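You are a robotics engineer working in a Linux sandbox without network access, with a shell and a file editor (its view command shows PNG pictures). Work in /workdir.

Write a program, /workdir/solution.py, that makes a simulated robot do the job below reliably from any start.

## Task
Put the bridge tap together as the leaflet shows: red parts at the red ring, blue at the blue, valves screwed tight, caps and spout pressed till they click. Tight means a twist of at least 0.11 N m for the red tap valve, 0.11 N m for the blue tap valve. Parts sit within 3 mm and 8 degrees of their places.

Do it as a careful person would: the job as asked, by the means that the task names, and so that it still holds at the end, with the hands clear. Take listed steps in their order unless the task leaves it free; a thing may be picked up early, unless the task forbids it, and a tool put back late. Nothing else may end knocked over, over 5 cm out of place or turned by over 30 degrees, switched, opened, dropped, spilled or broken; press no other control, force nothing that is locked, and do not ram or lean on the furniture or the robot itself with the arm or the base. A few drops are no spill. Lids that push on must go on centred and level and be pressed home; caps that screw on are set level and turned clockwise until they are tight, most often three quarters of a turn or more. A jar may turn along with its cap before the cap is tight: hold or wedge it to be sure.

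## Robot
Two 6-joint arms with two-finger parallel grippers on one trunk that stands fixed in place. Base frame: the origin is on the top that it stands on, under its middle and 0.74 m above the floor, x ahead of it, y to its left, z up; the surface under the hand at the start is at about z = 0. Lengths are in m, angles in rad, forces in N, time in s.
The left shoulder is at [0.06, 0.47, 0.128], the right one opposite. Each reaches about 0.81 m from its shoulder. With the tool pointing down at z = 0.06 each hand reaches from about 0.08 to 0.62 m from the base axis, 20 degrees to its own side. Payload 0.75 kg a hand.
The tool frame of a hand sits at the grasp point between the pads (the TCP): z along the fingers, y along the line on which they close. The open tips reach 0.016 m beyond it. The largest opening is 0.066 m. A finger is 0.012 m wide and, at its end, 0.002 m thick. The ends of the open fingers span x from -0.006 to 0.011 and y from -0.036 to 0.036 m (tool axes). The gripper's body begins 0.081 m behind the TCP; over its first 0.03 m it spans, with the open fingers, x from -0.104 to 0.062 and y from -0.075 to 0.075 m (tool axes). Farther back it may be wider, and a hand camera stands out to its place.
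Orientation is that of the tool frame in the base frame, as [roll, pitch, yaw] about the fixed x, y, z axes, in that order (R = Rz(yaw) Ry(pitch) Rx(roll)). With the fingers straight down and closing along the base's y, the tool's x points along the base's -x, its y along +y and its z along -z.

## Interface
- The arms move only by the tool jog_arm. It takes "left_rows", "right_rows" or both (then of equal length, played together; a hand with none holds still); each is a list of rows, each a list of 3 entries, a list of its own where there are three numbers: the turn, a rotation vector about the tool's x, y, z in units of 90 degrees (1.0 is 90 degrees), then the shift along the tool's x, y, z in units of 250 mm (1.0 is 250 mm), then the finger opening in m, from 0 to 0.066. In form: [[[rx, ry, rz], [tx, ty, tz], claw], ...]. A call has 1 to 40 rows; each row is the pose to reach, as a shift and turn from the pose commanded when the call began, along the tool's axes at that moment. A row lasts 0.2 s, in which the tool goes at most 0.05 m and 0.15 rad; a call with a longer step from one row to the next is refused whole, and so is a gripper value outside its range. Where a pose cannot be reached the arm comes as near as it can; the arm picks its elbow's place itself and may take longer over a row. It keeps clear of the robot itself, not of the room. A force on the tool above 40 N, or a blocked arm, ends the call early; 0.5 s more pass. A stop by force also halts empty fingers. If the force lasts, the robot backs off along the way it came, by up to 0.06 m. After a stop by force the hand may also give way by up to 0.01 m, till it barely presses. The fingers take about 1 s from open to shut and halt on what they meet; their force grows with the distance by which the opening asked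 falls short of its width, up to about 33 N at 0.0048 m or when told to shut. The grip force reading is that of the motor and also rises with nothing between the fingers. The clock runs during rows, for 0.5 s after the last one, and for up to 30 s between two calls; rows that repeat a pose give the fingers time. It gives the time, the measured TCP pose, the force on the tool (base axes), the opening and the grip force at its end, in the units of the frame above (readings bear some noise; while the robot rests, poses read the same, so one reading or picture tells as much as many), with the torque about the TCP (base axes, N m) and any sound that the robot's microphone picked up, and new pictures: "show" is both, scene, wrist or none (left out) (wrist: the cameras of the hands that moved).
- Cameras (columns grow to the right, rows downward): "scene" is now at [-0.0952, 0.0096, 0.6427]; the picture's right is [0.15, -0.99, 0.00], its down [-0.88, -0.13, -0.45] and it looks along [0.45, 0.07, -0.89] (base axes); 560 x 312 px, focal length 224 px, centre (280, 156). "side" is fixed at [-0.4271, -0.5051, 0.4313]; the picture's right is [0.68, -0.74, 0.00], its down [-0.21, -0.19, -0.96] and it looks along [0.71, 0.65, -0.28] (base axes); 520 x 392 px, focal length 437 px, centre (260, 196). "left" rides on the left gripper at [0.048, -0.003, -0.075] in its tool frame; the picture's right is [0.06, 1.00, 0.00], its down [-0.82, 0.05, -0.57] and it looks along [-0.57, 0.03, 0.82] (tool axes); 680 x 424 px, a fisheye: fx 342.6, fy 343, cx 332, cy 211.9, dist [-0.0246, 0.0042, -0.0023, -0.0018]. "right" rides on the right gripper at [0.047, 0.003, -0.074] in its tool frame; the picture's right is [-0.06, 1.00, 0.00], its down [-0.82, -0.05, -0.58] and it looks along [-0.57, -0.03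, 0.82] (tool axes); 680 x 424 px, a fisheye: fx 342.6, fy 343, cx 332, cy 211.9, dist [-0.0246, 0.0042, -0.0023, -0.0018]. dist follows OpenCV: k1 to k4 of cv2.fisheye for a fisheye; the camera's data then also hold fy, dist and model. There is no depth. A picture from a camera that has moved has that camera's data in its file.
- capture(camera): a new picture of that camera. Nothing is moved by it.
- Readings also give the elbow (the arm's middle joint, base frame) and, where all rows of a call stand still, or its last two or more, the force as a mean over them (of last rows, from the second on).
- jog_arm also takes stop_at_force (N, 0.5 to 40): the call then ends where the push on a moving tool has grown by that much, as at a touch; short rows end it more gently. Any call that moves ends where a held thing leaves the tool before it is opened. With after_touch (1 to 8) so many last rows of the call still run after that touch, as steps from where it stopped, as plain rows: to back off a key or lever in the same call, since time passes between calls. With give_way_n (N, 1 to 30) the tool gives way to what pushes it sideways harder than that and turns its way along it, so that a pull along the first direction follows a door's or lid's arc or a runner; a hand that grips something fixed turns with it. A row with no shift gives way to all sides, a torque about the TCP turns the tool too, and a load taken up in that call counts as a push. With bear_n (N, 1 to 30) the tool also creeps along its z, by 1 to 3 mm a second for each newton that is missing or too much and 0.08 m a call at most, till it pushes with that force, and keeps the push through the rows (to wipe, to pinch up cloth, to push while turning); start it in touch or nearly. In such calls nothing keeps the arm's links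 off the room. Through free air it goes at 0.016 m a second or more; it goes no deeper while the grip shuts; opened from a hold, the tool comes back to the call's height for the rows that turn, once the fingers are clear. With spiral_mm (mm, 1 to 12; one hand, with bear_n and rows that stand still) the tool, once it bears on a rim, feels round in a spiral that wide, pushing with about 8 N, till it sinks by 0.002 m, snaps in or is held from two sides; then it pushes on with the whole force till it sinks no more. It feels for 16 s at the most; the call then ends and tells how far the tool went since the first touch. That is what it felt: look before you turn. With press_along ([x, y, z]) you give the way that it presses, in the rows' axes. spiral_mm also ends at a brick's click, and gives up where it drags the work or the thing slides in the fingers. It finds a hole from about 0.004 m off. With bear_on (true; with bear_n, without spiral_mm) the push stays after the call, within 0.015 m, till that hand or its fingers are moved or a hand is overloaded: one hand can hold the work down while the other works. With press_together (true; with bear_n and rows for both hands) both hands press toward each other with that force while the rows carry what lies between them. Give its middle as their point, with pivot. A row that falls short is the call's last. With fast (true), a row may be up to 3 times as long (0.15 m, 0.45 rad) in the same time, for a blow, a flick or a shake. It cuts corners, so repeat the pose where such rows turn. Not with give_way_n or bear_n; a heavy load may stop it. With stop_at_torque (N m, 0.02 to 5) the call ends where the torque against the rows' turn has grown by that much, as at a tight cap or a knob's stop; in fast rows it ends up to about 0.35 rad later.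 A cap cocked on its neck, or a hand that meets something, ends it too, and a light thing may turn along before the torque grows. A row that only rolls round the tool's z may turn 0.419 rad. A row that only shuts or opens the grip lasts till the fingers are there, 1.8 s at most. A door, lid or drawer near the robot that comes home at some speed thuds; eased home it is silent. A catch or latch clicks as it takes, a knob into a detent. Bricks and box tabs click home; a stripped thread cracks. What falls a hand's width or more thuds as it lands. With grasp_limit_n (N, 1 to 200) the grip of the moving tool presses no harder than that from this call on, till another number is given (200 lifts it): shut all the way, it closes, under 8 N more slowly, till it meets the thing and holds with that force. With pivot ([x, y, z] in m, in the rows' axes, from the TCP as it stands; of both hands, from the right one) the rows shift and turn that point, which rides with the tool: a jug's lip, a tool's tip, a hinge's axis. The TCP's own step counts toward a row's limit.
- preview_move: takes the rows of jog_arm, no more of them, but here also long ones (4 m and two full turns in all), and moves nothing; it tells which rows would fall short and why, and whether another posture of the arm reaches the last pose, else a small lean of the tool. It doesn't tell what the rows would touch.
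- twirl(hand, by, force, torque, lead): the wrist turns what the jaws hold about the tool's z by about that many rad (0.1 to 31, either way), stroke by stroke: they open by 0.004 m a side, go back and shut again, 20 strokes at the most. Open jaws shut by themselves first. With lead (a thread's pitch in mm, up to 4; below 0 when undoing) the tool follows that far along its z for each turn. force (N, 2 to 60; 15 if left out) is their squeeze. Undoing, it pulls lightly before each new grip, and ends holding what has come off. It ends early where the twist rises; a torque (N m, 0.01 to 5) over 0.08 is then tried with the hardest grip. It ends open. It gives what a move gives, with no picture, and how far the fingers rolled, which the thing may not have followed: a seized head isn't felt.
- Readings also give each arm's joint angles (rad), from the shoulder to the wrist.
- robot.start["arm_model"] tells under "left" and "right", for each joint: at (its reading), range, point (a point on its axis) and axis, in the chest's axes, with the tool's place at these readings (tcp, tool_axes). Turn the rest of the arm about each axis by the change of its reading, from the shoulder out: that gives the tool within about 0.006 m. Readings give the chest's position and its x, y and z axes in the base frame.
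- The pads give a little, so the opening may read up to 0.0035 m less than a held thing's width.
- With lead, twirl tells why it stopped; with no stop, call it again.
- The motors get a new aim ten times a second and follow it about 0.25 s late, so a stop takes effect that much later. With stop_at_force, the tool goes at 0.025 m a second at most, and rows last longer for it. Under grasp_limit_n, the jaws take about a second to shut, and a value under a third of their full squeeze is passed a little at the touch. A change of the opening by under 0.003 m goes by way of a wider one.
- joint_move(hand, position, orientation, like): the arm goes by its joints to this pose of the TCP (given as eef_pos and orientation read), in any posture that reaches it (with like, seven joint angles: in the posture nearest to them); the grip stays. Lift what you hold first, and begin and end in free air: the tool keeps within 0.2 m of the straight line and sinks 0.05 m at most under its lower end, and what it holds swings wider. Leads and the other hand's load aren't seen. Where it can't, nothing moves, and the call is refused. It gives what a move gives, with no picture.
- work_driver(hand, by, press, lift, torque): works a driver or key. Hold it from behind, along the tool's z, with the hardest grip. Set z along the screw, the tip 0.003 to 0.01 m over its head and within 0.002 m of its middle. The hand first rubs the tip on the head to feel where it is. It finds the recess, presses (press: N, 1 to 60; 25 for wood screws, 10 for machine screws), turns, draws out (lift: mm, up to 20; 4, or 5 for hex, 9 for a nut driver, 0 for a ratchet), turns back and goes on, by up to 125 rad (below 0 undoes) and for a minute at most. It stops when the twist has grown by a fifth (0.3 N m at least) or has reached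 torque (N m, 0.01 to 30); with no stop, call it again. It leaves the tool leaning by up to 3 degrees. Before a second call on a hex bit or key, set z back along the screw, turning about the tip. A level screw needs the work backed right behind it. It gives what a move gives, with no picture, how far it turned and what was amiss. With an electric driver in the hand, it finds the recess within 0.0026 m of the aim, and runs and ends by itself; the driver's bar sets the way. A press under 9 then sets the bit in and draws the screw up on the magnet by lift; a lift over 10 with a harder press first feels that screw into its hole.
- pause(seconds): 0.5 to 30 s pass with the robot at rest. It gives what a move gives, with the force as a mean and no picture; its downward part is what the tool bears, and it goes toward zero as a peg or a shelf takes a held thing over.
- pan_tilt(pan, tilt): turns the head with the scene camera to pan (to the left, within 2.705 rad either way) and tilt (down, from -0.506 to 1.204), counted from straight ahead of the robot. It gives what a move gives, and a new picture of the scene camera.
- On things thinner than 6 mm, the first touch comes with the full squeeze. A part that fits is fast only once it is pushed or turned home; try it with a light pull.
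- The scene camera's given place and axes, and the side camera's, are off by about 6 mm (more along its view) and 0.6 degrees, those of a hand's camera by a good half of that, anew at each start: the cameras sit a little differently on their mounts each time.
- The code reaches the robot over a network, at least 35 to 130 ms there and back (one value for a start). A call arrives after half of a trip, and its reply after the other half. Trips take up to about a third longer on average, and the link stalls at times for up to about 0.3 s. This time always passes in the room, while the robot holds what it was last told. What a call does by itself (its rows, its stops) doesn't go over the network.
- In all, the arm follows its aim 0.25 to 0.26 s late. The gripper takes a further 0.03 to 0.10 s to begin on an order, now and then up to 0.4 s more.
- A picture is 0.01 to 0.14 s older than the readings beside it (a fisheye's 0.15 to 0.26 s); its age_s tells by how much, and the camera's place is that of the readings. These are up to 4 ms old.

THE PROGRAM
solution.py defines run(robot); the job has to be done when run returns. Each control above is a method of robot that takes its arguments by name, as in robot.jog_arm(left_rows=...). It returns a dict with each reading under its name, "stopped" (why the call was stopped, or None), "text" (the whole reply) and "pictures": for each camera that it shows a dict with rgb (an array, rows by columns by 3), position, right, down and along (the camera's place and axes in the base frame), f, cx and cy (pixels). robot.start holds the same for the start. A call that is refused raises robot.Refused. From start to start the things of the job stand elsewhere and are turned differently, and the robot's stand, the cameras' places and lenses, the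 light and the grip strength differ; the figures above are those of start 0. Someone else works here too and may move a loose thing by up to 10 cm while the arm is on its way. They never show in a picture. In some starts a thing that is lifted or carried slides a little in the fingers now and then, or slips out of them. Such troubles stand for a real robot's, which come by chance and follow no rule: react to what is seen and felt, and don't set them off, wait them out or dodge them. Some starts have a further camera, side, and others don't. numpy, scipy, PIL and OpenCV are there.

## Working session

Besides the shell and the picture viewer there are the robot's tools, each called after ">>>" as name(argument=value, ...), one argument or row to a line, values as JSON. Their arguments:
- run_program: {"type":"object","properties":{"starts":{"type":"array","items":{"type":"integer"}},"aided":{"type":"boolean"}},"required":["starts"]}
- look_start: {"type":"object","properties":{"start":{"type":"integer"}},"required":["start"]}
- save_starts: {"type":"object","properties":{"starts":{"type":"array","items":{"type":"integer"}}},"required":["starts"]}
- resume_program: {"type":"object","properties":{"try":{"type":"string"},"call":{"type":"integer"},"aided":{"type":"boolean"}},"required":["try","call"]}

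Start 0 reads:
time_s: 0.0
left_eef_pos: [0.3286, 0.2988, 0.3264]
left_orientation: [3.136, -0.009, 3.141]
left_force: [0.7, 0.3, 0.8]
left_ft_torque: [0.02, 0.01, 0.0]
left_grip_width: 0.0659
left_gripper_force: 0.0
left_joint angles: [0.567, -0.079, 0.0, 1.328, 0.0, 1.902, 0.565]
left_elbow: [0.09, 0.4509, 0.432]
right_eef_pos: [0.2877, -0.0239, 0.2279]
right_orientation: [-3.126, -0.008, -3.138]
right_force: [-0.4, -0.6, 0.5]
right_ft_torque: [0.03, -0.02, 0.02]
right_grip_width: 0.0659
right_gripper_force: 0.1
right_joint angles: [1.098, 0.59, 0.0, 0.7, 0.002, 1.871, 1.094]
right_elbow: [0.1581, -0.2768, 0.344]
chest position: [0.0001, -0.0001, 0.1281]
chest axes: [[1.0, -0.0002, 0.0], [0.0002, 1.0, 0.0], [0.0, 0.0, 1.0]]
head pan, tilt: [0.147, 1.103]
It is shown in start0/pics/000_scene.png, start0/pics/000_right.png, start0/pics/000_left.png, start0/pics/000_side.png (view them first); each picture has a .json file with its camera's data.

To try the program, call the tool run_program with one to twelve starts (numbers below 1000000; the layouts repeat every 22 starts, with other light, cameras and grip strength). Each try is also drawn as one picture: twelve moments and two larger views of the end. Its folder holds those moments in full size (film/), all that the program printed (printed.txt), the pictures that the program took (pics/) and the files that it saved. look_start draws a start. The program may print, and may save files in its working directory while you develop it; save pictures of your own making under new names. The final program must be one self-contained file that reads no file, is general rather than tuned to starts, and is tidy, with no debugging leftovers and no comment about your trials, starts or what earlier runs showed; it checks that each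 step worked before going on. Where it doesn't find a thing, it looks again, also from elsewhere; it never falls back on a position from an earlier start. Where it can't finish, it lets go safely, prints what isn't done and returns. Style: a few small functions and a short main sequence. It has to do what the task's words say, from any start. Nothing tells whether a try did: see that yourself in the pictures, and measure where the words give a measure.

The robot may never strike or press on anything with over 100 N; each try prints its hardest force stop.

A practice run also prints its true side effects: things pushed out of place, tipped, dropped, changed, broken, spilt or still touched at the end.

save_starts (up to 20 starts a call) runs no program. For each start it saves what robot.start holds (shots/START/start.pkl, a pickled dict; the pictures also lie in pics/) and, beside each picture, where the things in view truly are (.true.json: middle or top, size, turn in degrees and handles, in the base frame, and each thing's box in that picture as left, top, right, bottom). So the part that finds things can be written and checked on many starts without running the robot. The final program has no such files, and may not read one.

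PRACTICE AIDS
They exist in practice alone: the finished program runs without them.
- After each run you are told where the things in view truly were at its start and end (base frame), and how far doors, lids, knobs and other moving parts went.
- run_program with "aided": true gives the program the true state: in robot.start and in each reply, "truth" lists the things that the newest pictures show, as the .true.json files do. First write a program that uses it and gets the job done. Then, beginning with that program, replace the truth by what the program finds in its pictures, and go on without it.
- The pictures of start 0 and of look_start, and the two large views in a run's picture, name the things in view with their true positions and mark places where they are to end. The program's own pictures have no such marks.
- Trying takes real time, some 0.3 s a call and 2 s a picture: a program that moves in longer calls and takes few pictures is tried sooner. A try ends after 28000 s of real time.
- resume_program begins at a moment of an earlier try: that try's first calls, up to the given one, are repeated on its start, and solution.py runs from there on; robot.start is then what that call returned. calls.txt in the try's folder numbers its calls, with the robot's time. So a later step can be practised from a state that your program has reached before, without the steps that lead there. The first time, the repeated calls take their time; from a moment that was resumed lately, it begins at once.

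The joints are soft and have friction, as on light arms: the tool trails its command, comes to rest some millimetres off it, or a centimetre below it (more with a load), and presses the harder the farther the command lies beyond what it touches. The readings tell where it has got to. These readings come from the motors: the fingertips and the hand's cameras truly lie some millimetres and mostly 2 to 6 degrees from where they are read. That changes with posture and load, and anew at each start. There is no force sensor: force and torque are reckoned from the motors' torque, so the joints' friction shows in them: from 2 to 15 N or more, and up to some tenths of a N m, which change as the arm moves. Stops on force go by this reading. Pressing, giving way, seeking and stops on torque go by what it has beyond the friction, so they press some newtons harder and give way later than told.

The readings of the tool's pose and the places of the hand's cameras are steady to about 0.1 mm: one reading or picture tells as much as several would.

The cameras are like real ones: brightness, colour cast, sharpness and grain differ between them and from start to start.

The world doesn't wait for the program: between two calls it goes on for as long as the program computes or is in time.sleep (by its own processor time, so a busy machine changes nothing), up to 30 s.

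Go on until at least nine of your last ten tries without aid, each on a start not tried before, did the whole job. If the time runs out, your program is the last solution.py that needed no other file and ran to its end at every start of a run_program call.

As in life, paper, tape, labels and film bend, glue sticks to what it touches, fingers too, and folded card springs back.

```bash
cd /workdir; ls -laR . | head -50; for f in start0/pics/*.json; do echo $f; cat $f; echo; done; nproc; free -g; python3 -c "import cv2, scipy, numpy; print(cv2.__version__, scipy.__version__, numpy.__version__)"; pip list 2>/dev/null
```

```text
.:
total 16
drwxr-xr-x  4 agent agent 4096 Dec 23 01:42 .
drwxr-xr-x 22 root  root  4096 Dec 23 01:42 ..
drwxr-xr-x  2 agent agent 4096 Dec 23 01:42 pics
drwxr-xr-x  3 agent agent 4096 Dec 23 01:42 start0

./pics:
total 8
drwxr-xr-x 2 agent agent 4096 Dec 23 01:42 .
drwxr-xr-x 4 agent agent 4096 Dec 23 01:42 ..

./start0:
total 12
drwxr-xr-x 3 agent agent 4096 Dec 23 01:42 .
drwxr-xr-x 4 agent agent 4096 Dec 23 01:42 ..
drwxr-xr-x 2 agent agent 4096 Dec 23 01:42 pics

./start0/pics:
total 1332
drwxr-xr-x 2 agent agent   4096 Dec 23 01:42 .
drwxr-xr-x 3 agent agent   4096 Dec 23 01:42 ..
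-rw-r--r-- 1 agent agent    274 Jan  1  1970 000_left.json
-rw-r--r-- 1 agent agent 371173 Jan  1  1970 000_left.png
-rw-r--r-- 1 agent agent    279 Jan  1  1970 000_right.json
-rw-r--r-- 1 agent agent 377494 Jan  1  1970 000_right.png
-rw-r--r-- 1 agent agent    199 Jan  1  1970 000_scene.json
-rw-r--r-- 1 agent agent 284412 Jan  1  1970 000_scene.png
-rw-r--r-- 1 agent agent    199 Jan  1  1970 000_side.json
-rw-r--r-- 1 agent agent 296566 Jan  1  1970 000_side.png
start0/pics/000_left.json
{"position": [0.282, 0.296, 0.4022], "right": [-0.0593, 0.9982, 0.0074], "down": [0.8217, 0.0446, 0.5682], "along": [0.5669, 0.0397, -0.8228], "f": 342.6, "cx": 332.0, "cy": 211.9, "fy": 343.0, "dist": [-0.0246, 0.0042, -0.0023, -0.0018], "model": "fisheye", "age_s": 0.187}
start0/pics/000_right.json
{"position": [0.2416, -0.0204, 0.3027], "right": [0.0558, 0.9983, -0.0155], "down": [0.8214, -0.0371, 0.5691], "along": [0.5676, -0.0445, -0.8221], "f": 342.6, "cx": 332.0, "cy": 211.9, "fy": 343.0, "dist": [-0.0246, 0.0042, -0.0023, -0.0018], "model": "fisheye", "age_s": 0.227}
start0/pics/000_scene.json
{"position": [-0.0952, 0.0096, 0.6427], "right": [0.1458, -0.9893, 0.0], "down": [-0.8831, -0.1302, -0.4507], "along": [0.4459, 0.0657, -0.8927], "f": 224.1, "cx": 280.0, "cy": 156.0, "age_s": 0.037}
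start0/pics/000_side.json
{"position": [-0.4271, -0.5051, 0.4313], "right": [0.6768, -0.7362, 0.0], "down": [-0.2068, -0.1901, -0.9597], "along": [0.7065, 0.6495, -0.2809], "f": 436.7, "cx": 260.0, "cy": 196.0, "age_s": 0.13}
2
               total        used        free      shared  buff/cache   available
Mem:               3           0           3           0           0           3
Swap:              0           0           0
4.12.0 1.16.1 2.3.5
```

View /workdir/start0/pics/000_scene.png

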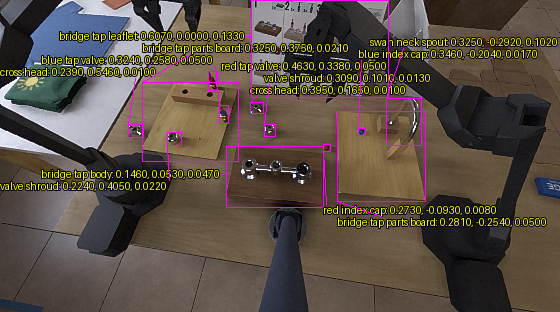

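View /workdir/start0/pics/000_right.png

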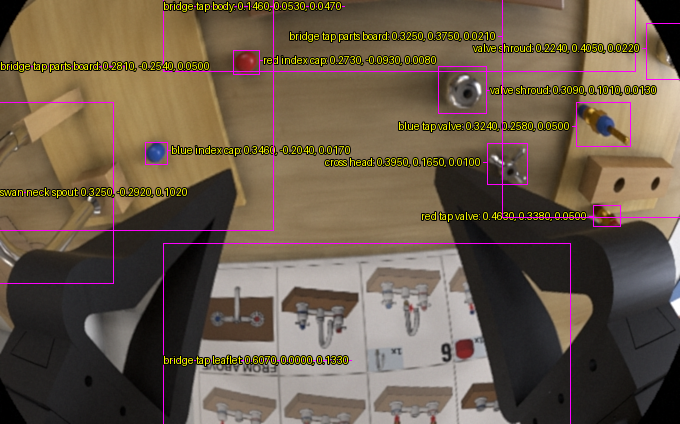

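View /workdir/start0/pics/000_left.png

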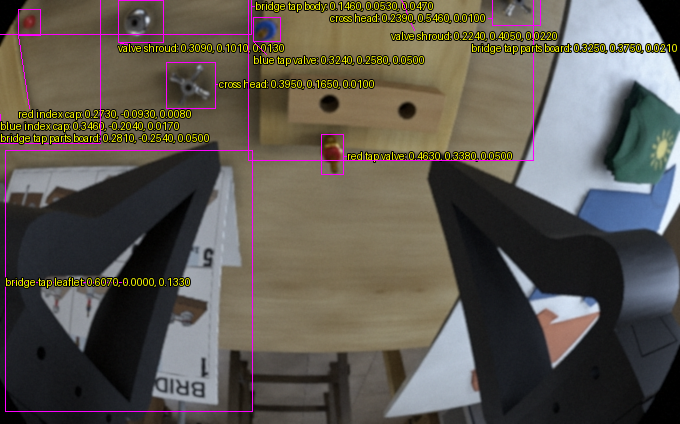

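View /workdir/start0/pics/000_side.png

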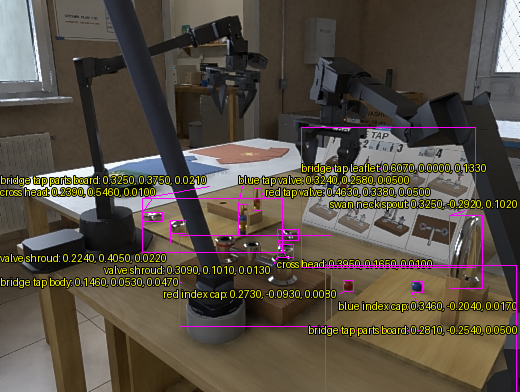

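>>> save_starts(
  starts=[0,1,2,3,4,5,6,7,8,9,10,11,12,13,14,15,16,17,18,19],
)

```text
shots/0: start.pkl, pics/000_scene.true.json, pics/000_right.true.json, pics/000_left.true.json, pics/000_side.true.json
shots/1: start.pkl, pics/000_scene.true.json, pics/000_right.true.json, pics/000_left.true.json, pics/000_side.true.json
shots/2: start.pkl, pics/000_scene.true.json, pics/000_right.true.json, pics/000_left.true.json, pics/000_side.true.json
shots/3: start.pkl, pics/000_scene.true.json, pics/000_right.true.json, pics/000_left.true.json, pics/000_side.true.json
shots/4: start.pkl, pics/000_scene.true.json, pics/000_right.true.json, pics/000_left.true.json, pics/000_side.true.json
shots/5: start.pkl, pics/000_scene.true.json, pics/000_right.true.json, pics/000_left.true.json, pics/000_side.true.json
shots/6: start.pkl, pics/000_scene.true.json, pics/000_right.true.json, pics/000_left.true.json, pics/000_side.true.json
shots/7: start.pkl, pics/000_scene.true.json, pics/000_right.true.json, pics/000_left.true.json, pics/000_side.true.json
shots/8: start.pkl, pics/000_scene.true.json, pics/000_right.true.json, pics/000_left.true.json, pics/000_side.true.json
shots/9: start.pkl, pics/000_scene.true.json, pics/000_right.true.json, pics/000_left.true.json, pics/000_side.true.json
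shots/10: start.pkl, pics/000_scene.true.json, pics/000_right.true.json, pics/000_left.true.json, pics/000_side.true.json
shots/11: start.pkl, pics/000_scene.true.json, pics/000_right.true.json, pics/000_left.true.json, pics/000_side.true.json
shots/12: start.pkl, pics/000_scene.true.json, pics/000_right.true.json, pics/000_left.true.json, pics/000_side.true.json
shots/13: start.pkl, pics/000_scene.true.json, pics/000_right.true.json, pics/000_left.true.json, pics/000_side.true.json
shots/14: start.pkl, pics/000_scene.true.json, pics/000_right.true.json, pics/000_left.true.json, pics/000_side.true.json
shots/15: start.pkl, pics/000_scene.true.json, pics/000_right.true.json, pics/000_left.true.json, pics/000_side.true.json
shots/16: start.pkl, pics/000_scene.true.json, pics/000_right.true.json, pics/000_left.true.json, pics/000_side.true.json
shots/17: start.pkl, pics/000_scene.true.json, pics/000_right.true.json, pics/000_left.true.json, pics/000_side.true.json
shots/18: start.pkl, pics/000_scene.true.json, pics/000_right.true.json, pics/000_left.true.json, pics/000_side.true.json
shots/19: start.pkl, pics/000_scene.true.json, pics/000_right.true.json, pics/000_left.true.json, pics/000_side.true.json
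```

```bash
cd /workdir; ls shots/0/pics; cat shots/0/pics/000_scene.true.json; echo; python3 -c "
import pickle
d=pickle.load(open('shots/0/start.pkl','rb'))
for k,v in d.items():
    if k=='pictures':
        for c,p in v.items(): print(c,{a:(b if a!='rgb' else b.shape) for a,b in p.items()})
    else: print(k,repr(v))
"
```

```text
000_left.json
000_left.png
000_left.true.json
000_right.json
000_right.png
000_right.true.json
000_scene.json
000_scene.png
000_scene.true.json
000_side.json
000_side.png
000_side.true.json
{"time_s": 0.0, "things": [{"name": "bridge tap body", "centre": [0.146, 0.053, 0.047], "size": [0.27, 0.16, 0.094], "yaw": -87.0, "tilt": 0, "foot_top_z": [0.0, 0.094], "box": [226, 146, 323, 207]}, {"name": "valve shroud", "centre": [0.224, 0.405, 0.022], "size": [0.038, 0.036, 0.026], "yaw": -171.0, "tilt": 0, "foot_top_z": [0.009, 0.035], "box": [167, 132, 181, 145]}, {"name": "cross head", "centre": [0.395, 0.165, 0.01], "size": [0.058, 0.058, 0.02], "yaw": -121.0, "tilt": 0, "foot_top_z": [0.0, 0.02], "box": [250, 102, 263, 113]}, {"name": "valve shroud", "centre": [0.309, 0.101, 0.013], "size": [0.038, 0.036, 0.026], "yaw": 78.0, "tilt": 0, "foot_top_z": [0.0, 0.026], "box": [264, 124, 275, 136]}, {"name": "cross head", "centre": [0.239, 0.546, 0.01], "size": [0.058, 0.058, 0.02], "yaw": 67.0, "tilt": 0, "foot_top_z": [0.0, 0.02], "box": [128, 124, 143, 137]}, {"name": "red tap valve", "centre": [0.463, 0.338, 0.05], "size": [0.022, 0.025, 0.082], "yaw": 130.0, "tilt": 0, "foot_top_z": [0.009, 0.091], "box": [208, 71, 217, 90]}, {"name": "red index cap", "centre": [0.273, -0.093, 0.008], "size": [0.019, 0.019, 0.015], "yaw": 113.0, "tilt": 0, "foot_top_z": [0.0, 0.015], "box": [323, 144, 330, 151]}, {"name": "blue tap valve", "centre": [0.324, 0.258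, 0.05], "size": [0.022, 0.025, 0.082], "yaw": 72.0, "tilt": 0, "foot_top_z": [0.009, 0.091], "box": [219, 105, 228, 123]}, {"name": "blue index cap", "centre": [0.346, -0.204, 0.017], "size": [0.019, 0.019, 0.015], "yaw": 106.0, "tilt": 0, "foot_top_z": [0.009, 0.024], "box": [358, 128, 365, 135]}, {"name": "swan neck spout", "centre": [0.325, -0.292, 0.102], "size": [0.028, 0.135, 0.176], "yaw": -87.0, "tilt": 0, "foot_top_z": [0.014, 0.19], "box": [386, 98, 421, 145]}, {"name": "bridge tap parts board", "centre": [0.325, 0.375, 0.021], "size": [0.25, 0.3, 0.041], "yaw": -90.0, "tilt": 0, "foot_top_z": [0.0, 0.041], "box": [142, 82, 238, 161]}, {"name": "bridge tap parts board", "centre": [0.281, -0.254, 0.05], "size": [0.25, 0.3, 0.1], "yaw": -87.0, "tilt": 0, "foot_top_z": [0.0, 0.1], "box": [337, 111, 425, 201]}, {"name": "bridge tap leaflet", "centre": [0.607, 0.0, 0.133], "size": [0.42, 0.193, 0.265], "yaw": -90.0, "tilt": 0, "foot_top_z": [0.0, 0.265], "box": [251, 0, 388, 97]}]}
stopped None
text 'time_s: 0.0\nleft_eef_pos: [0.3286, 0.2988, 0.3264]\nleft_orientation: [3.136, -0.009, 3.141]\nleft_force: [0.7, 0.3, 0.8]\nleft_ft_torque: [0.02, 0.01, 0.0]\nleft_grip_width: 0.0659\nleft_gripper_force: 0.0\nleft_joint angles: [0.567, -0.079, 0.0, 1.328, 0.0, 1.902, 0.565]\nleft_elbow: [0.09, 0.4509, 0.432]\nright_eef_pos: [0.2877, -0.0239, 0.2279]\nright_orientation: [-3.126, -0.008, -3.138]\nright_force: [-0.4, -0.6, 0.5]\nright_ft_torque: [0.03, -0.02, 0.02]\nright_grip_width: 0.0659\nright_gripper_force: 0.1\nright_joint angles: [1.098, 0.59, 0.0, 0.7, 0.002, 1.871, 1.094]\nright_elbow: [0.1581, -0.2768, 0.344]\nchest position: [0.0001, -0.0001, 0.1281]\nchest axes: [[1.0, -0.0002, 0.0], [0.0002, 1.0, 0.0], [0.0, 0.0, 1.0]]\nhead pan, tilt: [0.147, 1.103]'
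time_s 0.0
left_eef_pos [0.3286, 0.2988, 0.3264]
left_orientation [3.136, -0.009, 3.141]
left_force [0.7, 0.3, 0.8]
left_ft_torque [0.02, 0.01, 0.0]
left_grip_width 0.0659
left_gripper_force 0.0
left_joint angles [0.567, -0.079, 0.0, 1.328, 0.0, 1.902, 0.565]
left_elbow [0.09, 0.4509, 0.432]
right_eef_pos [0.2877, -0.0239, 0.2279]
right_orientation [-3.126, -0.008, -3.138]
right_force [-0.4, -0.6, 0.5]
right_ft_torque [0.03, -0.02, 0.02]
right_grip_width 0.0659
right_gripper_force 0.1
right_joint angles [1.098, 0.59, 0.0, 0.7, 0.002, 1.871, 1.094]
right_elbow [0.1581, -0.2768, 0.344]
chest position [0.0001, -0.0001, 0.1281]
chest axes [[1.0, -0.0002, 0.0], [0.0002, 1.0, 0.0], [0.0, 0.0, 1.0]]
head pan, tilt [0.147, 1.103]
scene {'position': array([-0.0952,  0.0096,  0.6427]), 'right': array([ 0.1458, -0.9893,  0.    ]), 'down': array([-0.8831, -0.1302, -0.4507]), 'along': array([ 0.4459,  0.0657, -0.8927]), 'f': 224.1, 'cx': 280.0, 'cy': 156.0, 'age_s': 0.037, 'rgb': (312, 560, 3)}
right {'position': array([ 0.2416, -0.0204,  0.3027]), 'right': array([ 0.0558,  0.9983, -0.0155]), 'down': array([ 0.8214, -0.0371,  0.5691]), 'along': array([ 0.5676, -0.0445, -0.8221]), 'f': 342.6, 'cx': 332.0, 'cy': 211.9, 'fy': 343.0, 'dist': array([-0.0246,  0.0042, -0.0023, -0.0018]), 'model': 'fisheye', 'age_s': 0.227, 'rgb': (424, 680, 3)}
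left {'position': array([0.282 , 0.296 , 0.4022]), 'right': array([-0.0593,  0.9982,  0.0074]), 'down': array([0.8217, 0.0446, 0.5682]), 'along': array([ 0.5669,  0.0397, -0.8228]), 'f': 342.6, 'cx': 332.0, 'cy': 211.9, 'fy': 343.0, 'dist': array([-0.0246,  0.0042, -0.0023, -0.0018]), 'model': 'fisheye', 'age_s': 0.187, 'rgb': (424, 680, 3)}
side {'position': array([-0.4271, -0.5051,  0.4313]), 'right': array([ 0.6768, -0.7362,  0.    ]), 'down': array([-0.2068, -0.1901, -0.9597]), 'along': array([ 0.7065,  0.6495, -0.2809]), 'f': 436.7, 'cx': 260.0, 'cy': 196.0, 'age_s': 0.13, 'rgb': (392, 520, 3)}
arm_model {'left': {'at': [0.56741, -0.07802, 0.0, 1.32889, 0.00035, 1.90258, 0.56618], 'range': [[-3.05433, 3.05433], [-1.81514, 1.22173], [0.0, 0.0], [0.03491, 3.10669], [-3.05433, 3.05433], [-1.8326, 2.19911], [-3.05433, 3.05433]], 'point': [[0.06, 0.47, -0.048], [0.06, 0.47, 0.0], [0.06, 0.47, 0.0], [0.0903, 0.4507, 0.3038], [0.2504, 0.3486, 0.3667], [0.3305, 0.2976, 0.3981], [0.3294, 0.2982, 0.2934]], 'axis': [[0.0, 0.0, -1.0], [0.5374, 0.8433, 0.0], [0.0, 0.0, 0.0], [0.5374, 0.8433, 0.0], [-0.8005, 0.5102, -0.3146], [0.5375, 0.8432, -0.0003], [0.0101, -0.0061, 0.9999]], 'slides': [False, False, False, False, False, False, False], 'tcp': [0.3286, 0.2988, 0.1984], 'tool_axes': [[-1.0, 0.0006, 0.0093], [0.0006, 1.0, 0.0061], [-0.0093, 0.0061, -0.9999]]}, 'right': {'at': [1.09851, 0.58957, 0.0, 0.69953, 0.00105, 1.87082, 1.0945], 'range': [[-3.05433, 3.05433], [-1.81514, 1.22173], [0.0, 0.0], [0.03491, 3.10669], [-3.05433, 3.05433], [-1.8326, 2.19911], [-3.05433, 3.05433]], 'point': [[0.06, -0.47, -0.048], [0.06, -0.47, 0.0], [0.06, -0.47, 0.0], [0.1584, -0.2774, 0.2163], [0.2458, -0.1063, 0.2719], [0.2895, -0.0207, 0.2997], [0.2885, -0.0224, 0.1949]], 'axis': [[0.0, 0.0, 1.0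], [-0.8905, 0.4549, 0.0], [0.0, 0.0, 0.0], [-0.8905, 0.4549, 0.0], [0.437, 0.8555, 0.2779], [-0.8907, 0.4547, 0.001], [-0.0093, -0.0159, -0.9998]], 'slides': [False, False, False, False, False, False, False], 'tcp': [0.2877, -0.0239, 0.0999], 'tool_axes': [[-1.0, -0.0035, 0.0085], [-0.0036, 0.9999, -0.0159], [-0.0085, -0.0159, -0.9998]]}}
```

>>> save_starts(
  starts=[20,21,22,23,24,25,26,27,28,29,30,31,32,33,34,35,36,37,38,39],
)

```text
shots/20: start.pkl, pics/000_scene.true.json, pics/000_right.true.json, pics/000_left.true.json, pics/000_side.true.json
shots/21: start.pkl, pics/000_scene.true.json, pics/000_right.true.json, pics/000_left.true.json, pics/000_side.true.json
shots/22: start.pkl, pics/000_scene.true.json, pics/000_right.true.json, pics/000_left.true.json, pics/000_side.true.json
shots/23: start.pkl, pics/000_scene.true.json, pics/000_right.true.json, pics/000_left.true.json, pics/000_side.true.json
shots/24: start.pkl, pics/000_scene.true.json, pics/000_right.true.json, pics/000_left.true.json, pics/000_side.true.json
shots/25: start.pkl, pics/000_scene.true.json, pics/000_right.true.json, pics/000_left.true.json, pics/000_side.true.json
shots/26: start.pkl, pics/000_scene.true.json, pics/000_right.true.json, pics/000_left.true.json, pics/000_side.true.json
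shots/27: start.pkl, pics/000_scene.true.json, pics/000_right.true.json, pics/000_left.true.json, pics/000_side.true.json
shots/28: start.pkl, pics/000_scene.true.json, pics/000_right.true.json, pics/000_left.true.json, pics/000_side.true.json
shots/29: start.pkl, pics/000_scene.true.json, pics/000_right.true.json, pics/000_left.true.json, pics/000_side.true.json
shots/30: start.pkl, pics/000_scene.true.json, pics/000_right.true.json, pics/000_left.true.json, pics/000_side.true.json
shots/31: start.pkl, pics/000_scene.true.json, pics/000_right.true.json, pics/000_left.true.json, pics/000_side.true.json
shots/32: start.pkl, pics/000_scene.true.json, pics/000_right.true.json, pics/000_left.true.json, pics/000_side.true.json
shots/33: start.pkl, pics/000_scene.true.json, pics/000_right.true.json, pics/000_left.true.json, pics/000_side.true.json
shots/34: start.pkl, pics/000_scene.true.json, pics/000_right.true.json, pics/000_left.true.json, pics/000_side.true.json
shots/35: start.pkl, pics/000_scene.true.json, pics/000_right.true.json, pics/000_left.true.json, pics/000_side.true.json
shots/36: start.pkl, pics/000_scene.true.json, pics/000_right.true.json, pics/000_left.true.json, pics/000_side.true.json
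shots/37: start.pkl, pics/000_scene.true.json, pics/000_right.true.json, pics/000_left.true.json, pics/000_side.true.json
shots/38: start.pkl, pics/000_scene.true.json, pics/000_right.true.json, pics/000_left.true.json, pics/000_side.true.json
shots/39: start.pkl, pics/000_scene.true.json, pics/000_right.true.json, pics/000_left.true.json, pics/000_side.true.json
```

```bash
cd /workdir; mkdir -p tools v; cat > tools/truth.py <<'E'
import json,glob,pickle
def truth(s):
    out={}
    for f in sorted(glob.glob(f'/workdir/shots/{s}/pics/*.true.json')):
        for t in json.load(open(f))['things']:
            out[(t['name'],tuple(t['centre']))]=t
    return list(out.values())
def start(s): return pickle.load(open(f'/workdir/shots/{s}/start.pkl','rb'))
E
python3 -c "
import sys; sys.path.insert(0,'tools')
from truth import *
for s in list(range(24)):
    d=start(s)
    print('---',s,d['left_eef_pos'],d['right_eef_pos'],d['head pan, tilt'],d['pictures']['scene']['position'],d['pictures']['scene']['f'],d['pictures']['left']['f'],list(d['pictures']), d['arm_model']['left']['point'][0])
    for t in sorted(truth(s),key=lambda t:t['name']): print('   ',t['name'][-14:],t['centre'],t['yaw'],t['tilt'] or '', end=';')
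    print()
"
python3 -c "
import cv2,numpy as np
ims=[cv2.imread(f'/workdir/shots/{s}/pics/000_scene.png') for s in range(12)]
print([i.shape for i in ims])
cv2.imwrite('/workdir/v/a.png',np.vstack([np.hstack(ims[i:i+3]) for i in range(0,12,3)]))
"
```

```text
--- 0 [0.3286, 0.2988, 0.3264] [0.2877, -0.0239, 0.2279] [0.147, 1.103] [-0.0952  0.0096  0.6427] 224.1 342.6 ['scene', 'right', 'left', 'side'] [0.06, 0.47, -0.048]
    blue index cap [0.346, -0.204, 0.017] 106.0 ;    blue tap valve [0.324, 0.258, 0.05] 72.0 ;    ridge tap body [0.146, 0.053, 0.047] -87.0 ;    ge tap leaflet [0.607, 0.0, 0.133] -90.0 ;    ap parts board [0.325, 0.375, 0.021] -90.0 ;    ap parts board [0.281, -0.254, 0.05] -87.0 ;    cross head [0.395, 0.165, 0.01] -121.0 ;    cross head [0.239, 0.546, 0.01] 67.0 ;    red index cap [0.273, -0.093, 0.008] 113.0 ;    red tap valve [0.463, 0.338, 0.05] 130.0 ;    wan neck spout [0.325, -0.292, 0.102] -87.0 ;    valve shroud [0.224, 0.405, 0.022] -171.0 ;    valve shroud [0.309, 0.101, 0.013] 78.0 ;
--- 1 [0.3317, 0.1183, 0.2289] [0.3269, -0.1329, 0.2289] [-0.03, 0.932] [-0.0829 -0.0022  0.6549] 231.2 342.6 ['scene', 'right', 'left', 'side'] [0.06, 0.47, -0.048]
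    blue index cap [0.422, -0.313, 0.017] -176.0 ;    blue tap valve [0.331, 0.158, 0.05] -176.0 ;    ridge tap body [0.284, -0.045, 0.047] -171.0 ;    ge tap leaflet [0.623, -0.093, 0.133] -88.0 ;    ap parts board [0.325, 0.275, 0.021] -90.0 ;    ap parts board [0.299, -0.324, 0.05] -102.0 ;    cross head [0.143, 0.286, 0.01] 166.0 ;    cross head [0.486, 0.315, 0.011] 35.0 5;    red index cap [0.291, -0.3, 0.017] -66.0 ;    red tap valve [0.329, 0.217, 0.05] -141.0 ;    wan neck spout [0.332, -0.372, 0.102] -102.0 ;    valve shroud [0.19, 0.162, 0.022] 102.0 ;    valve shroud [0.314, 0.445, 0.013] 138.0 ;
--- 2 [0.3308, 0.1211, 0.2294] [0.3126, -0.164, 0.2297] [0.18, 1.114] [-0.0959  0.0117  0.6412] 190.3 342.6 ['scene', 'right', 'left', 'side'] [0.06, 0.47, -0.048]
    blue index cap [0.331, -0.239, 0.017] 148.0 ;    blue tap valve [0.425, 0.128, 0.041] 41.0 ;    ridge tap body [0.278, -0.064, 0.047] -24.0 ;    ge tap leaflet [0.606, -0.061, 0.133] -84.0 ;    ap parts board [0.325, 0.275, 0.021] -90.0 ;    ap parts board [0.325, -0.335, 0.05] -90.0 ;    cross head [0.195, 0.296, 0.019] 119.0 ;    cross head [0.558, 0.324, 0.01] -26.0 ;    red index cap [0.256, -0.309, 0.017] -169.0 ;    red tap valve [0.473, 0.216, 0.05] 40.0 ;    wan neck spout [0.367, -0.375, 0.102] -90.0 ;    valve shroud [0.387, 0.389, 0.022] -14.0 ;    valve shroud [0.22, 0.383, 0.022] 16.0 ;
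--- 3 [0.3523, 0.2243, 0.2297] [0.3498, -0.0491, 0.2278] [-0.077, 1.169] [-0.0997 -0.0047  0.6386] 201.3 342.6 ['scene', 'right', 'left', 'side'] [0.06, 0.47, -0.048]
    blue index cap [0.467, -0.109, 0.008] 167.0 ;    blue tap valve [0.372, 0.276, 0.053] -99.0 6;    ridge tap body [0.274, 0.048, 0.047] -2.0 ;    ge tap leaflet [0.623, 0.064, 0.133] -93.0 ;    ap parts board [0.325, 0.375, 0.021] -90.0 ;    ap parts board [0.246, -0.227, 0.05] -84.0 ;    cross head [0.332, 0.358, 0.019] -30.0 ;    cross head [0.137, 0.203, 0.01] 50.0 ;    red index cap [0.168, -0.145, 0.017] -165.0 ;    red tap valve [0.501, 0.413, 0.041] 144.0 ;    wan neck spout [0.292, -0.262, 0.102] -84.0 ;    valve shroud [0.411, 0.17, 0.013] 93.0 ;    valve shroud [0.299, 0.179, 0.013] 154.0 ;
--- 4 [0.3131, 0.1634, 0.2302] [0.3386, -0.1002, 0.2289] [-0.166, 1.014] [-0.0892 -0.0119  0.6488] 247.4 342.6 ['scene', 'right', 'left', 'side'] [0.06, 0.47, -0.048]
    blue index cap [0.36, -0.306, 0.017] 68.0 ;    blue tap valve [0.504, 0.214, 0.041] 36.0 ;    ridge tap body [0.275, -0.027, 0.047] -140.0 ;    ge tap leaflet [0.614, -0.061, 0.133] -81.0 ;    ap parts board [0.325, 0.275, 0.021] -90.0 ;    ap parts board [0.294, -0.334, 0.05] -86.0 ;    cross head [0.514, 0.408, 0.01] 90.0 ;    cross head [0.163, 0.266, 0.014] -65.0 29;    red index cap [0.262, -0.218, 0.017] -66.0 ;    red tap valve [0.45, 0.255, 0.05] 88.0 ;    wan neck spout [0.338, -0.372, 0.102] -86.0 ;    valve shroud [0.347, 0.3, 0.022] 61.0 ;    valve shroud [0.34, 0.187, 0.022] -15.0 ;
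--- 5 [0.2977, 0.1897, 0.303] [0.3406, -0.0911, 0.2274] [0.093, 1.005] [-0.0879  0.0067  0.6495] 207.6 342.6 ['scene', 'right', 'left', 'side'] [0.06, 0.47, -0.048]
    blue index cap [0.437, -0.159, 0.008] 86.0 ;    blue tap valve [0.442, 0.105, 0.041] 167.0 ;    ridge tap body [0.256, -0.034, 0.047] -94.0 ;    ge tap leaflet [0.596, -0.037, 0.133] -87.0 ;    ap parts board [0.325, 0.275, 0.021] -90.0 ;    ap parts board [0.293, -0.348, 0.05] -98.0 ;    cross head [0.318, 0.396, 0.019] -94.0 ;    cross head [0.236, 0.16, 0.019] 71.0 ;    red index cap [0.208, -0.213, 0.017] -41.0 ;    red tap valve [0.497, 0.277, 0.041] 138.0 ;    wan neck spout [0.329, -0.394, 0.102] -98.0 ;    valve shroud [0.332, 0.195, 0.022] 139.0 ;    valve shroud [0.236, 0.358, 0.022] 162.0 ;
--- 6 [0.3121, 0.1652, 0.2533] [0.2699, -0.101, 0.2794] [-0.051, 1.058] [-0.0913 -0.0035  0.6457] 241.5 342.6 ['scene', 'right', 'left', 'side'] [0.06, 0.47, -0.048]
    blue index cap [0.43, -0.307, 0.017] 5.0 ;    blue tap valve [0.434, 0.322, 0.05] -33.0 ;    ridge tap body [0.285, -0.012, 0.047] -93.0 ;    ge tap leaflet [0.599, -0.103, 0.133] -92.0 ;    ap parts board [0.301, 0.306, 0.021] -88.0 ;    ap parts board [0.287, -0.355, 0.05] -97.0 ;    cross head [0.195, 0.269, 0.019] -68.0 ;    cross head [0.366, 0.447, 0.014] -129.0 27;    red index cap [0.267, -0.35, 0.017] 161.0 ;    red tap valve [0.379, 0.354, 0.054] -88.0 ;    wan neck spout [0.324, -0.399, 0.102] -97.0 ;    valve shroud [0.443, 0.097, 0.013] 113.0 ;    valve shroud [0.104, 0.119, 0.013] 103.0 ;
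--- 7 [0.3228, 0.1424, 0.2628] [0.3326, -0.117, 0.2294] [-0.096, 1.148] [-0.0982 -0.0059  0.6398] 194.9 342.6 ['scene', 'right', 'left', 'side'] [0.06, 0.47, -0.048]
    blue index cap [0.352, -0.296, 0.017] 10.0 ;    blue tap valve [0.369, 0.259, 0.053] -14.0 5;    ridge tap body [0.213, 0.03, 0.047] 117.0 ;    ge tap leaflet [0.618, -0.026, 0.133] -95.0 ;    ap parts board [0.29, -0.31, 0.05] -79.0 ;    ap parts board [0.325, 0.325, 0.021] -90.0 ;    cross head [0.293, 0.392, 0.019] -153.0 ;    cross head [0.505, 0.342, 0.01] 80.0 ;    red index cap [0.196, -0.354, 0.017] 122.0 ;    red tap valve [0.377, 0.429, 0.05] 36.0 ;    wan neck spout [0.339, -0.341, 0.102] -79.0 ;    valve shroud [0.221, 0.482, 0.013] -63.0 ;    valve shroud [0.086, 0.282, 0.013] -162.0 ;
--- 8 [0.3132, 0.1634, 0.2809] [0.3173, -0.1538, 0.2301] [0.047, 1.152] [-0.0983  0.0029  0.6396] 198.5 342.6 ['scene', 'right', 'left', 'side'] [0.06, 0.47, -0.048]
    blue index cap [0.358, -0.236, 0.017] 150.0 ;    blue tap valve [0.499, 0.229, 0.041] 29.0 ;    ridge tap body [0.244, -0.03, 0.047] -152.0 ;    ge tap leaflet [0.613, -0.041, 0.133] -83.0 ;    ap parts board [0.325, -0.335, 0.05] -90.0 ;    ap parts board [0.325, 0.275, 0.021] -90.0 ;    cross head [0.252, 0.354, 0.019] 21.0 ;    cross head [0.206, 0.187, 0.019] 168.0 ;    red index cap [0.24, -0.254, 0.017] 17.0 ;    red tap valve [0.45, 0.292, 0.05] -90.0 ;    wan neck spout [0.367, -0.375, 0.102] -90.0 ;    valve shroud [0.244, 0.279, 0.022] -93.0 ;    valve shroud [0.351, 0.289, 0.022] -113.0 ;
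--- 9 [0.3178, 0.1533, 0.2301] [0.3359, -0.1066, 0.2293] [-0.031, 1.045] [-0.0904 -0.0021  0.6466] 237.7 342.6 ['scene', 'right', 'left', 'side'] [0.06, 0.47, -0.048]
    blue index cap [0.447, -0.314, 0.017] 106.0 ;    blue tap valve [0.369, 0.242, 0.053] 20.0 4;    ridge tap body [0.224, -0.026, 0.047] -149.0 ;    ge tap leaflet [0.615, -0.019, 0.133] -92.0 ;    ap parts board [0.325, 0.275, 0.021] -90.0 ;    ap parts board [0.342, -0.382, 0.05] -88.0 ;    cross head [0.277, 0.396, 0.019] 54.0 ;    cross head [0.198, 0.184, 0.019] 138.0 ;    red index cap [0.268, -0.203, 0.008] 33.0 ;    red tap valve [0.444, 0.321, 0.05] 1.0 ;    wan neck spout [0.385, -0.42, 0.102] -88.0 ;    valve shroud [0.483, 0.245, 0.02] -129.0 25;    valve shroud [0.066, 0.278, 0.013] -131.0 ;
--- 10 [0.3289, 0.1271, 0.2292] [0.3563, -0.2167, 0.2298] [-0.063, 1.065] [-0.0918 -0.0043  0.6453] 217.9 342.6 ['scene', 'right', 'left', 'side'] [0.06, 0.47, -0.048]
    blue index cap [0.433, -0.337, 0.017] -137.0 ;    blue tap valve [0.462, 0.282, 0.05] -161.0 ;    ridge tap body [0.276, -0.027, 0.047] -26.0 ;    ge tap leaflet [0.603, -0.028, 0.133] -89.0 ;    ap parts board [0.325, 0.275, 0.021] -90.0 ;    ap parts board [0.311, -0.37, 0.05] -93.0 ;    cross head [0.399, 0.159, 0.019] -34.0 ;    cross head [0.223, 0.164, 0.019] 96.0 ;    red index cap [0.303, -0.187, 0.008] 23.0 ;    red tap valve [0.367, 0.309, 0.052] 48.0 7;    wan neck spout [0.351, -0.412, 0.102] -93.0 ;    valve shroud [0.064, 0.259, 0.013] 87.0 ;    valve shroud [0.267, 0.356, 0.022] 174.0 ;
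--- 11 [0.3295, 0.3295, 0.2725] [0.3477, -0.0605, 0.227] [0.374, 0.941] [-0.0886  0.028   0.6543] 236.2 342.6 ['scene', 'right', 'left', 'side'] [0.06, 0.47, -0.048]
    blue index cap [0.45, -0.152, 0.017] 147.0 ;    blue tap valve [0.336, 0.335, 0.05] 20.0 ;    ridge tap body [0.297, 0.11, 0.047] -85.0 ;    ge tap leaflet [0.618, 0.056, 0.133] -79.0 ;    ap parts board [0.312, -0.184, 0.05] -85.0 ;    ap parts board [0.325, 0.425, 0.021] -90.0 ;    cross head [0.343, 0.4, 0.019] -104.0 ;    cross head [0.125, 0.235, 0.01] 126.0 ;    red index cap [0.278, -0.14, 0.017] -165.0 ;    red tap valve [0.293, 0.522, 0.05] -121.0 ;    wan neck spout [0.357, -0.22, 0.102] -85.0 ;    valve shroud [0.468, 0.44, 0.022] 148.0 ;    valve shroud [0.427, 0.304, 0.022] 145.0 ;
--- 12 [0.3161, 0.2743, 0.2798] [0.3467, -0.0663, 0.2281] [-0.012, 1.117] [-0.0955 -0.0008  0.6418] 245.2 342.6 ['scene', 'right', 'left', 'side'] [0.06, 0.47, -0.048]
    blue index cap [0.433, -0.206, 0.017] -66.0 ;    blue tap valve [0.385, 0.269, 0.05] 26.0 ;    ridge tap body [0.258, 0.084, 0.047] 31.0 ;    ge tap leaflet [0.62, -0.001, 0.133] -82.0 ;    ap parts board [0.308, -0.23, 0.05] -97.0 ;    ap parts board [0.325, 0.375, 0.021] -90.0 ;    cross head [0.564, 0.428, 0.01] -164.0 ;    cross head [0.187, 0.284, 0.019] 9.0 ;    red index cap [0.256, -0.13, 0.017] 171.0 ;    red tap valve [0.497, 0.364, 0.041] -12.0 ;    wan neck spout [0.344, -0.275, 0.102] -97.0 ;    valve shroud [0.277, 0.441, 0.022] 151.0 ;    valve shroud [0.227, 0.381, 0.022] -9.0 ;
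--- 13 [0.3426, 0.0822, 0.2287] [0.2967, -0.1915, 0.2896] [0.021, 1.084] [-0.0931  0.0014  0.644 ] 203.3 342.6 ['scene', 'right', 'left', 'side'] [0.06, 0.47, -0.048]
    blue index cap [0.359, -0.327, 0.017] 176.0 ;    blue tap valve [0.422, 0.17, 0.05] -13.0 ;    ridge tap body [0.263, -0.034, 0.047] -122.0 ;    ge tap leaflet [0.614, -0.1, 0.133] -84.0 ;    ap parts board [0.325, 0.275, 0.021] -90.0 ;    ap parts board [0.288, -0.374, 0.05] -98.0 ;    cross head [0.058, 0.308, 0.01] -28.0 ;    cross head [0.11, 0.195, 0.01] -82.0 ;    red index cap [0.311, -0.36, 0.017] -35.0 ;    red tap valve [0.473, 0.367, 0.05] -89.0 ;    wan neck spout [0.324, -0.419, 0.102] -98.0 ;    valve shroud [0.335, 0.376, 0.022] 25.0 ;    valve shroud [0.399, 0.393, 0.022] 128.0 ;
--- 14 [0.4138, 0.4007, 0.2306] [0.2891, -0.0046, 0.2277] [0.281, 0.916] [-0.0849  0.0217  0.6562] 215.7 342.6 ['scene', 'right', 'left', 'side'] [0.06, 0.47, -0.048]
    blue index cap [0.277, -0.108, 0.017] -153.0 ;    blue tap valve [0.443, 0.39, 0.05] -94.0 ;    ridge tap body [0.236, 0.09, 0.047] 173.0 ;    ge tap leaflet [0.619, 0.069, 0.133] -80.0 ;    ap parts board [0.325, 0.425, 0.021] -90.0 ;    ap parts board [0.265, -0.193, 0.05] -88.0 ;    cross head [0.35, 0.361, 0.019] 3.0 ;    cross head [0.536, 0.536, 0.01] 14.0 ;    red index cap [0.252, -0.151, 0.017] 104.0 ;    red tap valve [0.339, 0.482, 0.05] 101.0 ;    wan neck spout [0.308, -0.231, 0.102] -88.0 ;    valve shroud [0.287, 0.503, 0.022] 86.0 ;    valve shroud [0.42, 0.243, 0.013] 146.0 ;
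--- 15 [0.2924, 0.2996, 0.3269] [0.289, -0.0117, 0.227] [0.25, 0.871] [-0.0816  0.02    0.6598] 213.7 342.6 ['scene', 'right', 'left', 'side'] [0.06, 0.47, -0.048]
    blue index cap [0.341, -0.227, 0.017] -159.0 ;    blue tap valve [0.395, 0.28, 0.041] 38.0 ;    ridge tap body [0.249, 0.109, 0.047] -91.0 ;    ge tap leaflet [0.601, 0.064, 0.133] -92.0 ;    ap parts board [0.291, -0.224, 0.05] -99.0 ;    ap parts board [0.325, 0.425, 0.021] -90.0 ;    cross head [0.21, 0.504, 0.019] 134.0 ;    cross head [0.18, 0.308, 0.019] 3.0 ;    red index cap [0.208, -0.098, 0.017] -67.0 ;    red tap valve [0.545, 0.496, 0.011] -102.0 90;    wan neck spout [0.326, -0.27, 0.102] -99.0 ;    valve shroud [0.101, 0.342, 0.013] 37.0 ;    valve shroud [0.31, 0.307, 0.022] -48.0 ;
--- 16 [0.3378, 0.1021, 0.2579] [0.3074, -0.1741, 0.2825] [-0.213, 1.038] [-0.0913 -0.0148  0.6471] 253.0 342.6 ['scene', 'right', 'left', 'side'] [0.06, 0.47, -0.048]
    blue index cap [0.361, -0.288, 0.017] -145.0 ;    blue tap valve [0.405, 0.172, 0.053] -76.0 6;    ridge tap body [0.231, -0.033, 0.047] -10.0 ;    ge tap leaflet [0.613, -0.045, 0.133] -97.0 ;    ap parts board [0.325, 0.275, 0.021] -90.0 ;    ap parts board [0.319, -0.362, 0.05] -92.0 ;    cross head [0.486, 0.267, 0.014] -130.0 33;    cross head [0.063, 0.279, 0.01] 27.0 ;    red index cap [0.197, -0.315, 0.017] -127.0 ;    red tap valve [0.313, 0.341, 0.05] 23.0 ;    wan neck spout [0.359, -0.403, 0.102] -92.0 ;    valve shroud [0.326, 0.264, 0.022] -2.0 ;    valve shroud [0.157, 0.262, 0.018] 174.0 15;
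--- 17 [0.2986, 0.4089, 0.3464] [0.3955, -0.47, 0.2033] [0.283, 1.126] [-0.0986  0.0179  0.6412] 209.1 342.6 ['scene', 'right', 'left', 'side'] [0.06, 0.47, -0.048]
    blue index cap [0.305, -0.037, 0.017] 60.0 ;    blue tap valve [0.484, 0.443, 0.041] -112.0 ;    ridge tap body [0.189, 0.203, 0.047] -157.0 ;[(312, 560, 3), (312, 560, 3), (312, 560, 3), (312, 560, 3), (312, 560, 3), (312, 560, 3), (312, 560, 3), (312, 560, 3), (312, 560, 3), (312, 560, 3), (312, 560, 3), (312, 560, 3)]Traceback (most recent call last):
  File "<string>", line 7, in <module>
    for t in sorted(truth(s),key=lambda t:t['name']): print('   ',t['name'][-14:],t['centre'],t['yaw'],t['tilt'] or '', end=';')
                                                                                              ~^^^^^^^
KeyError: 'yaw'
```

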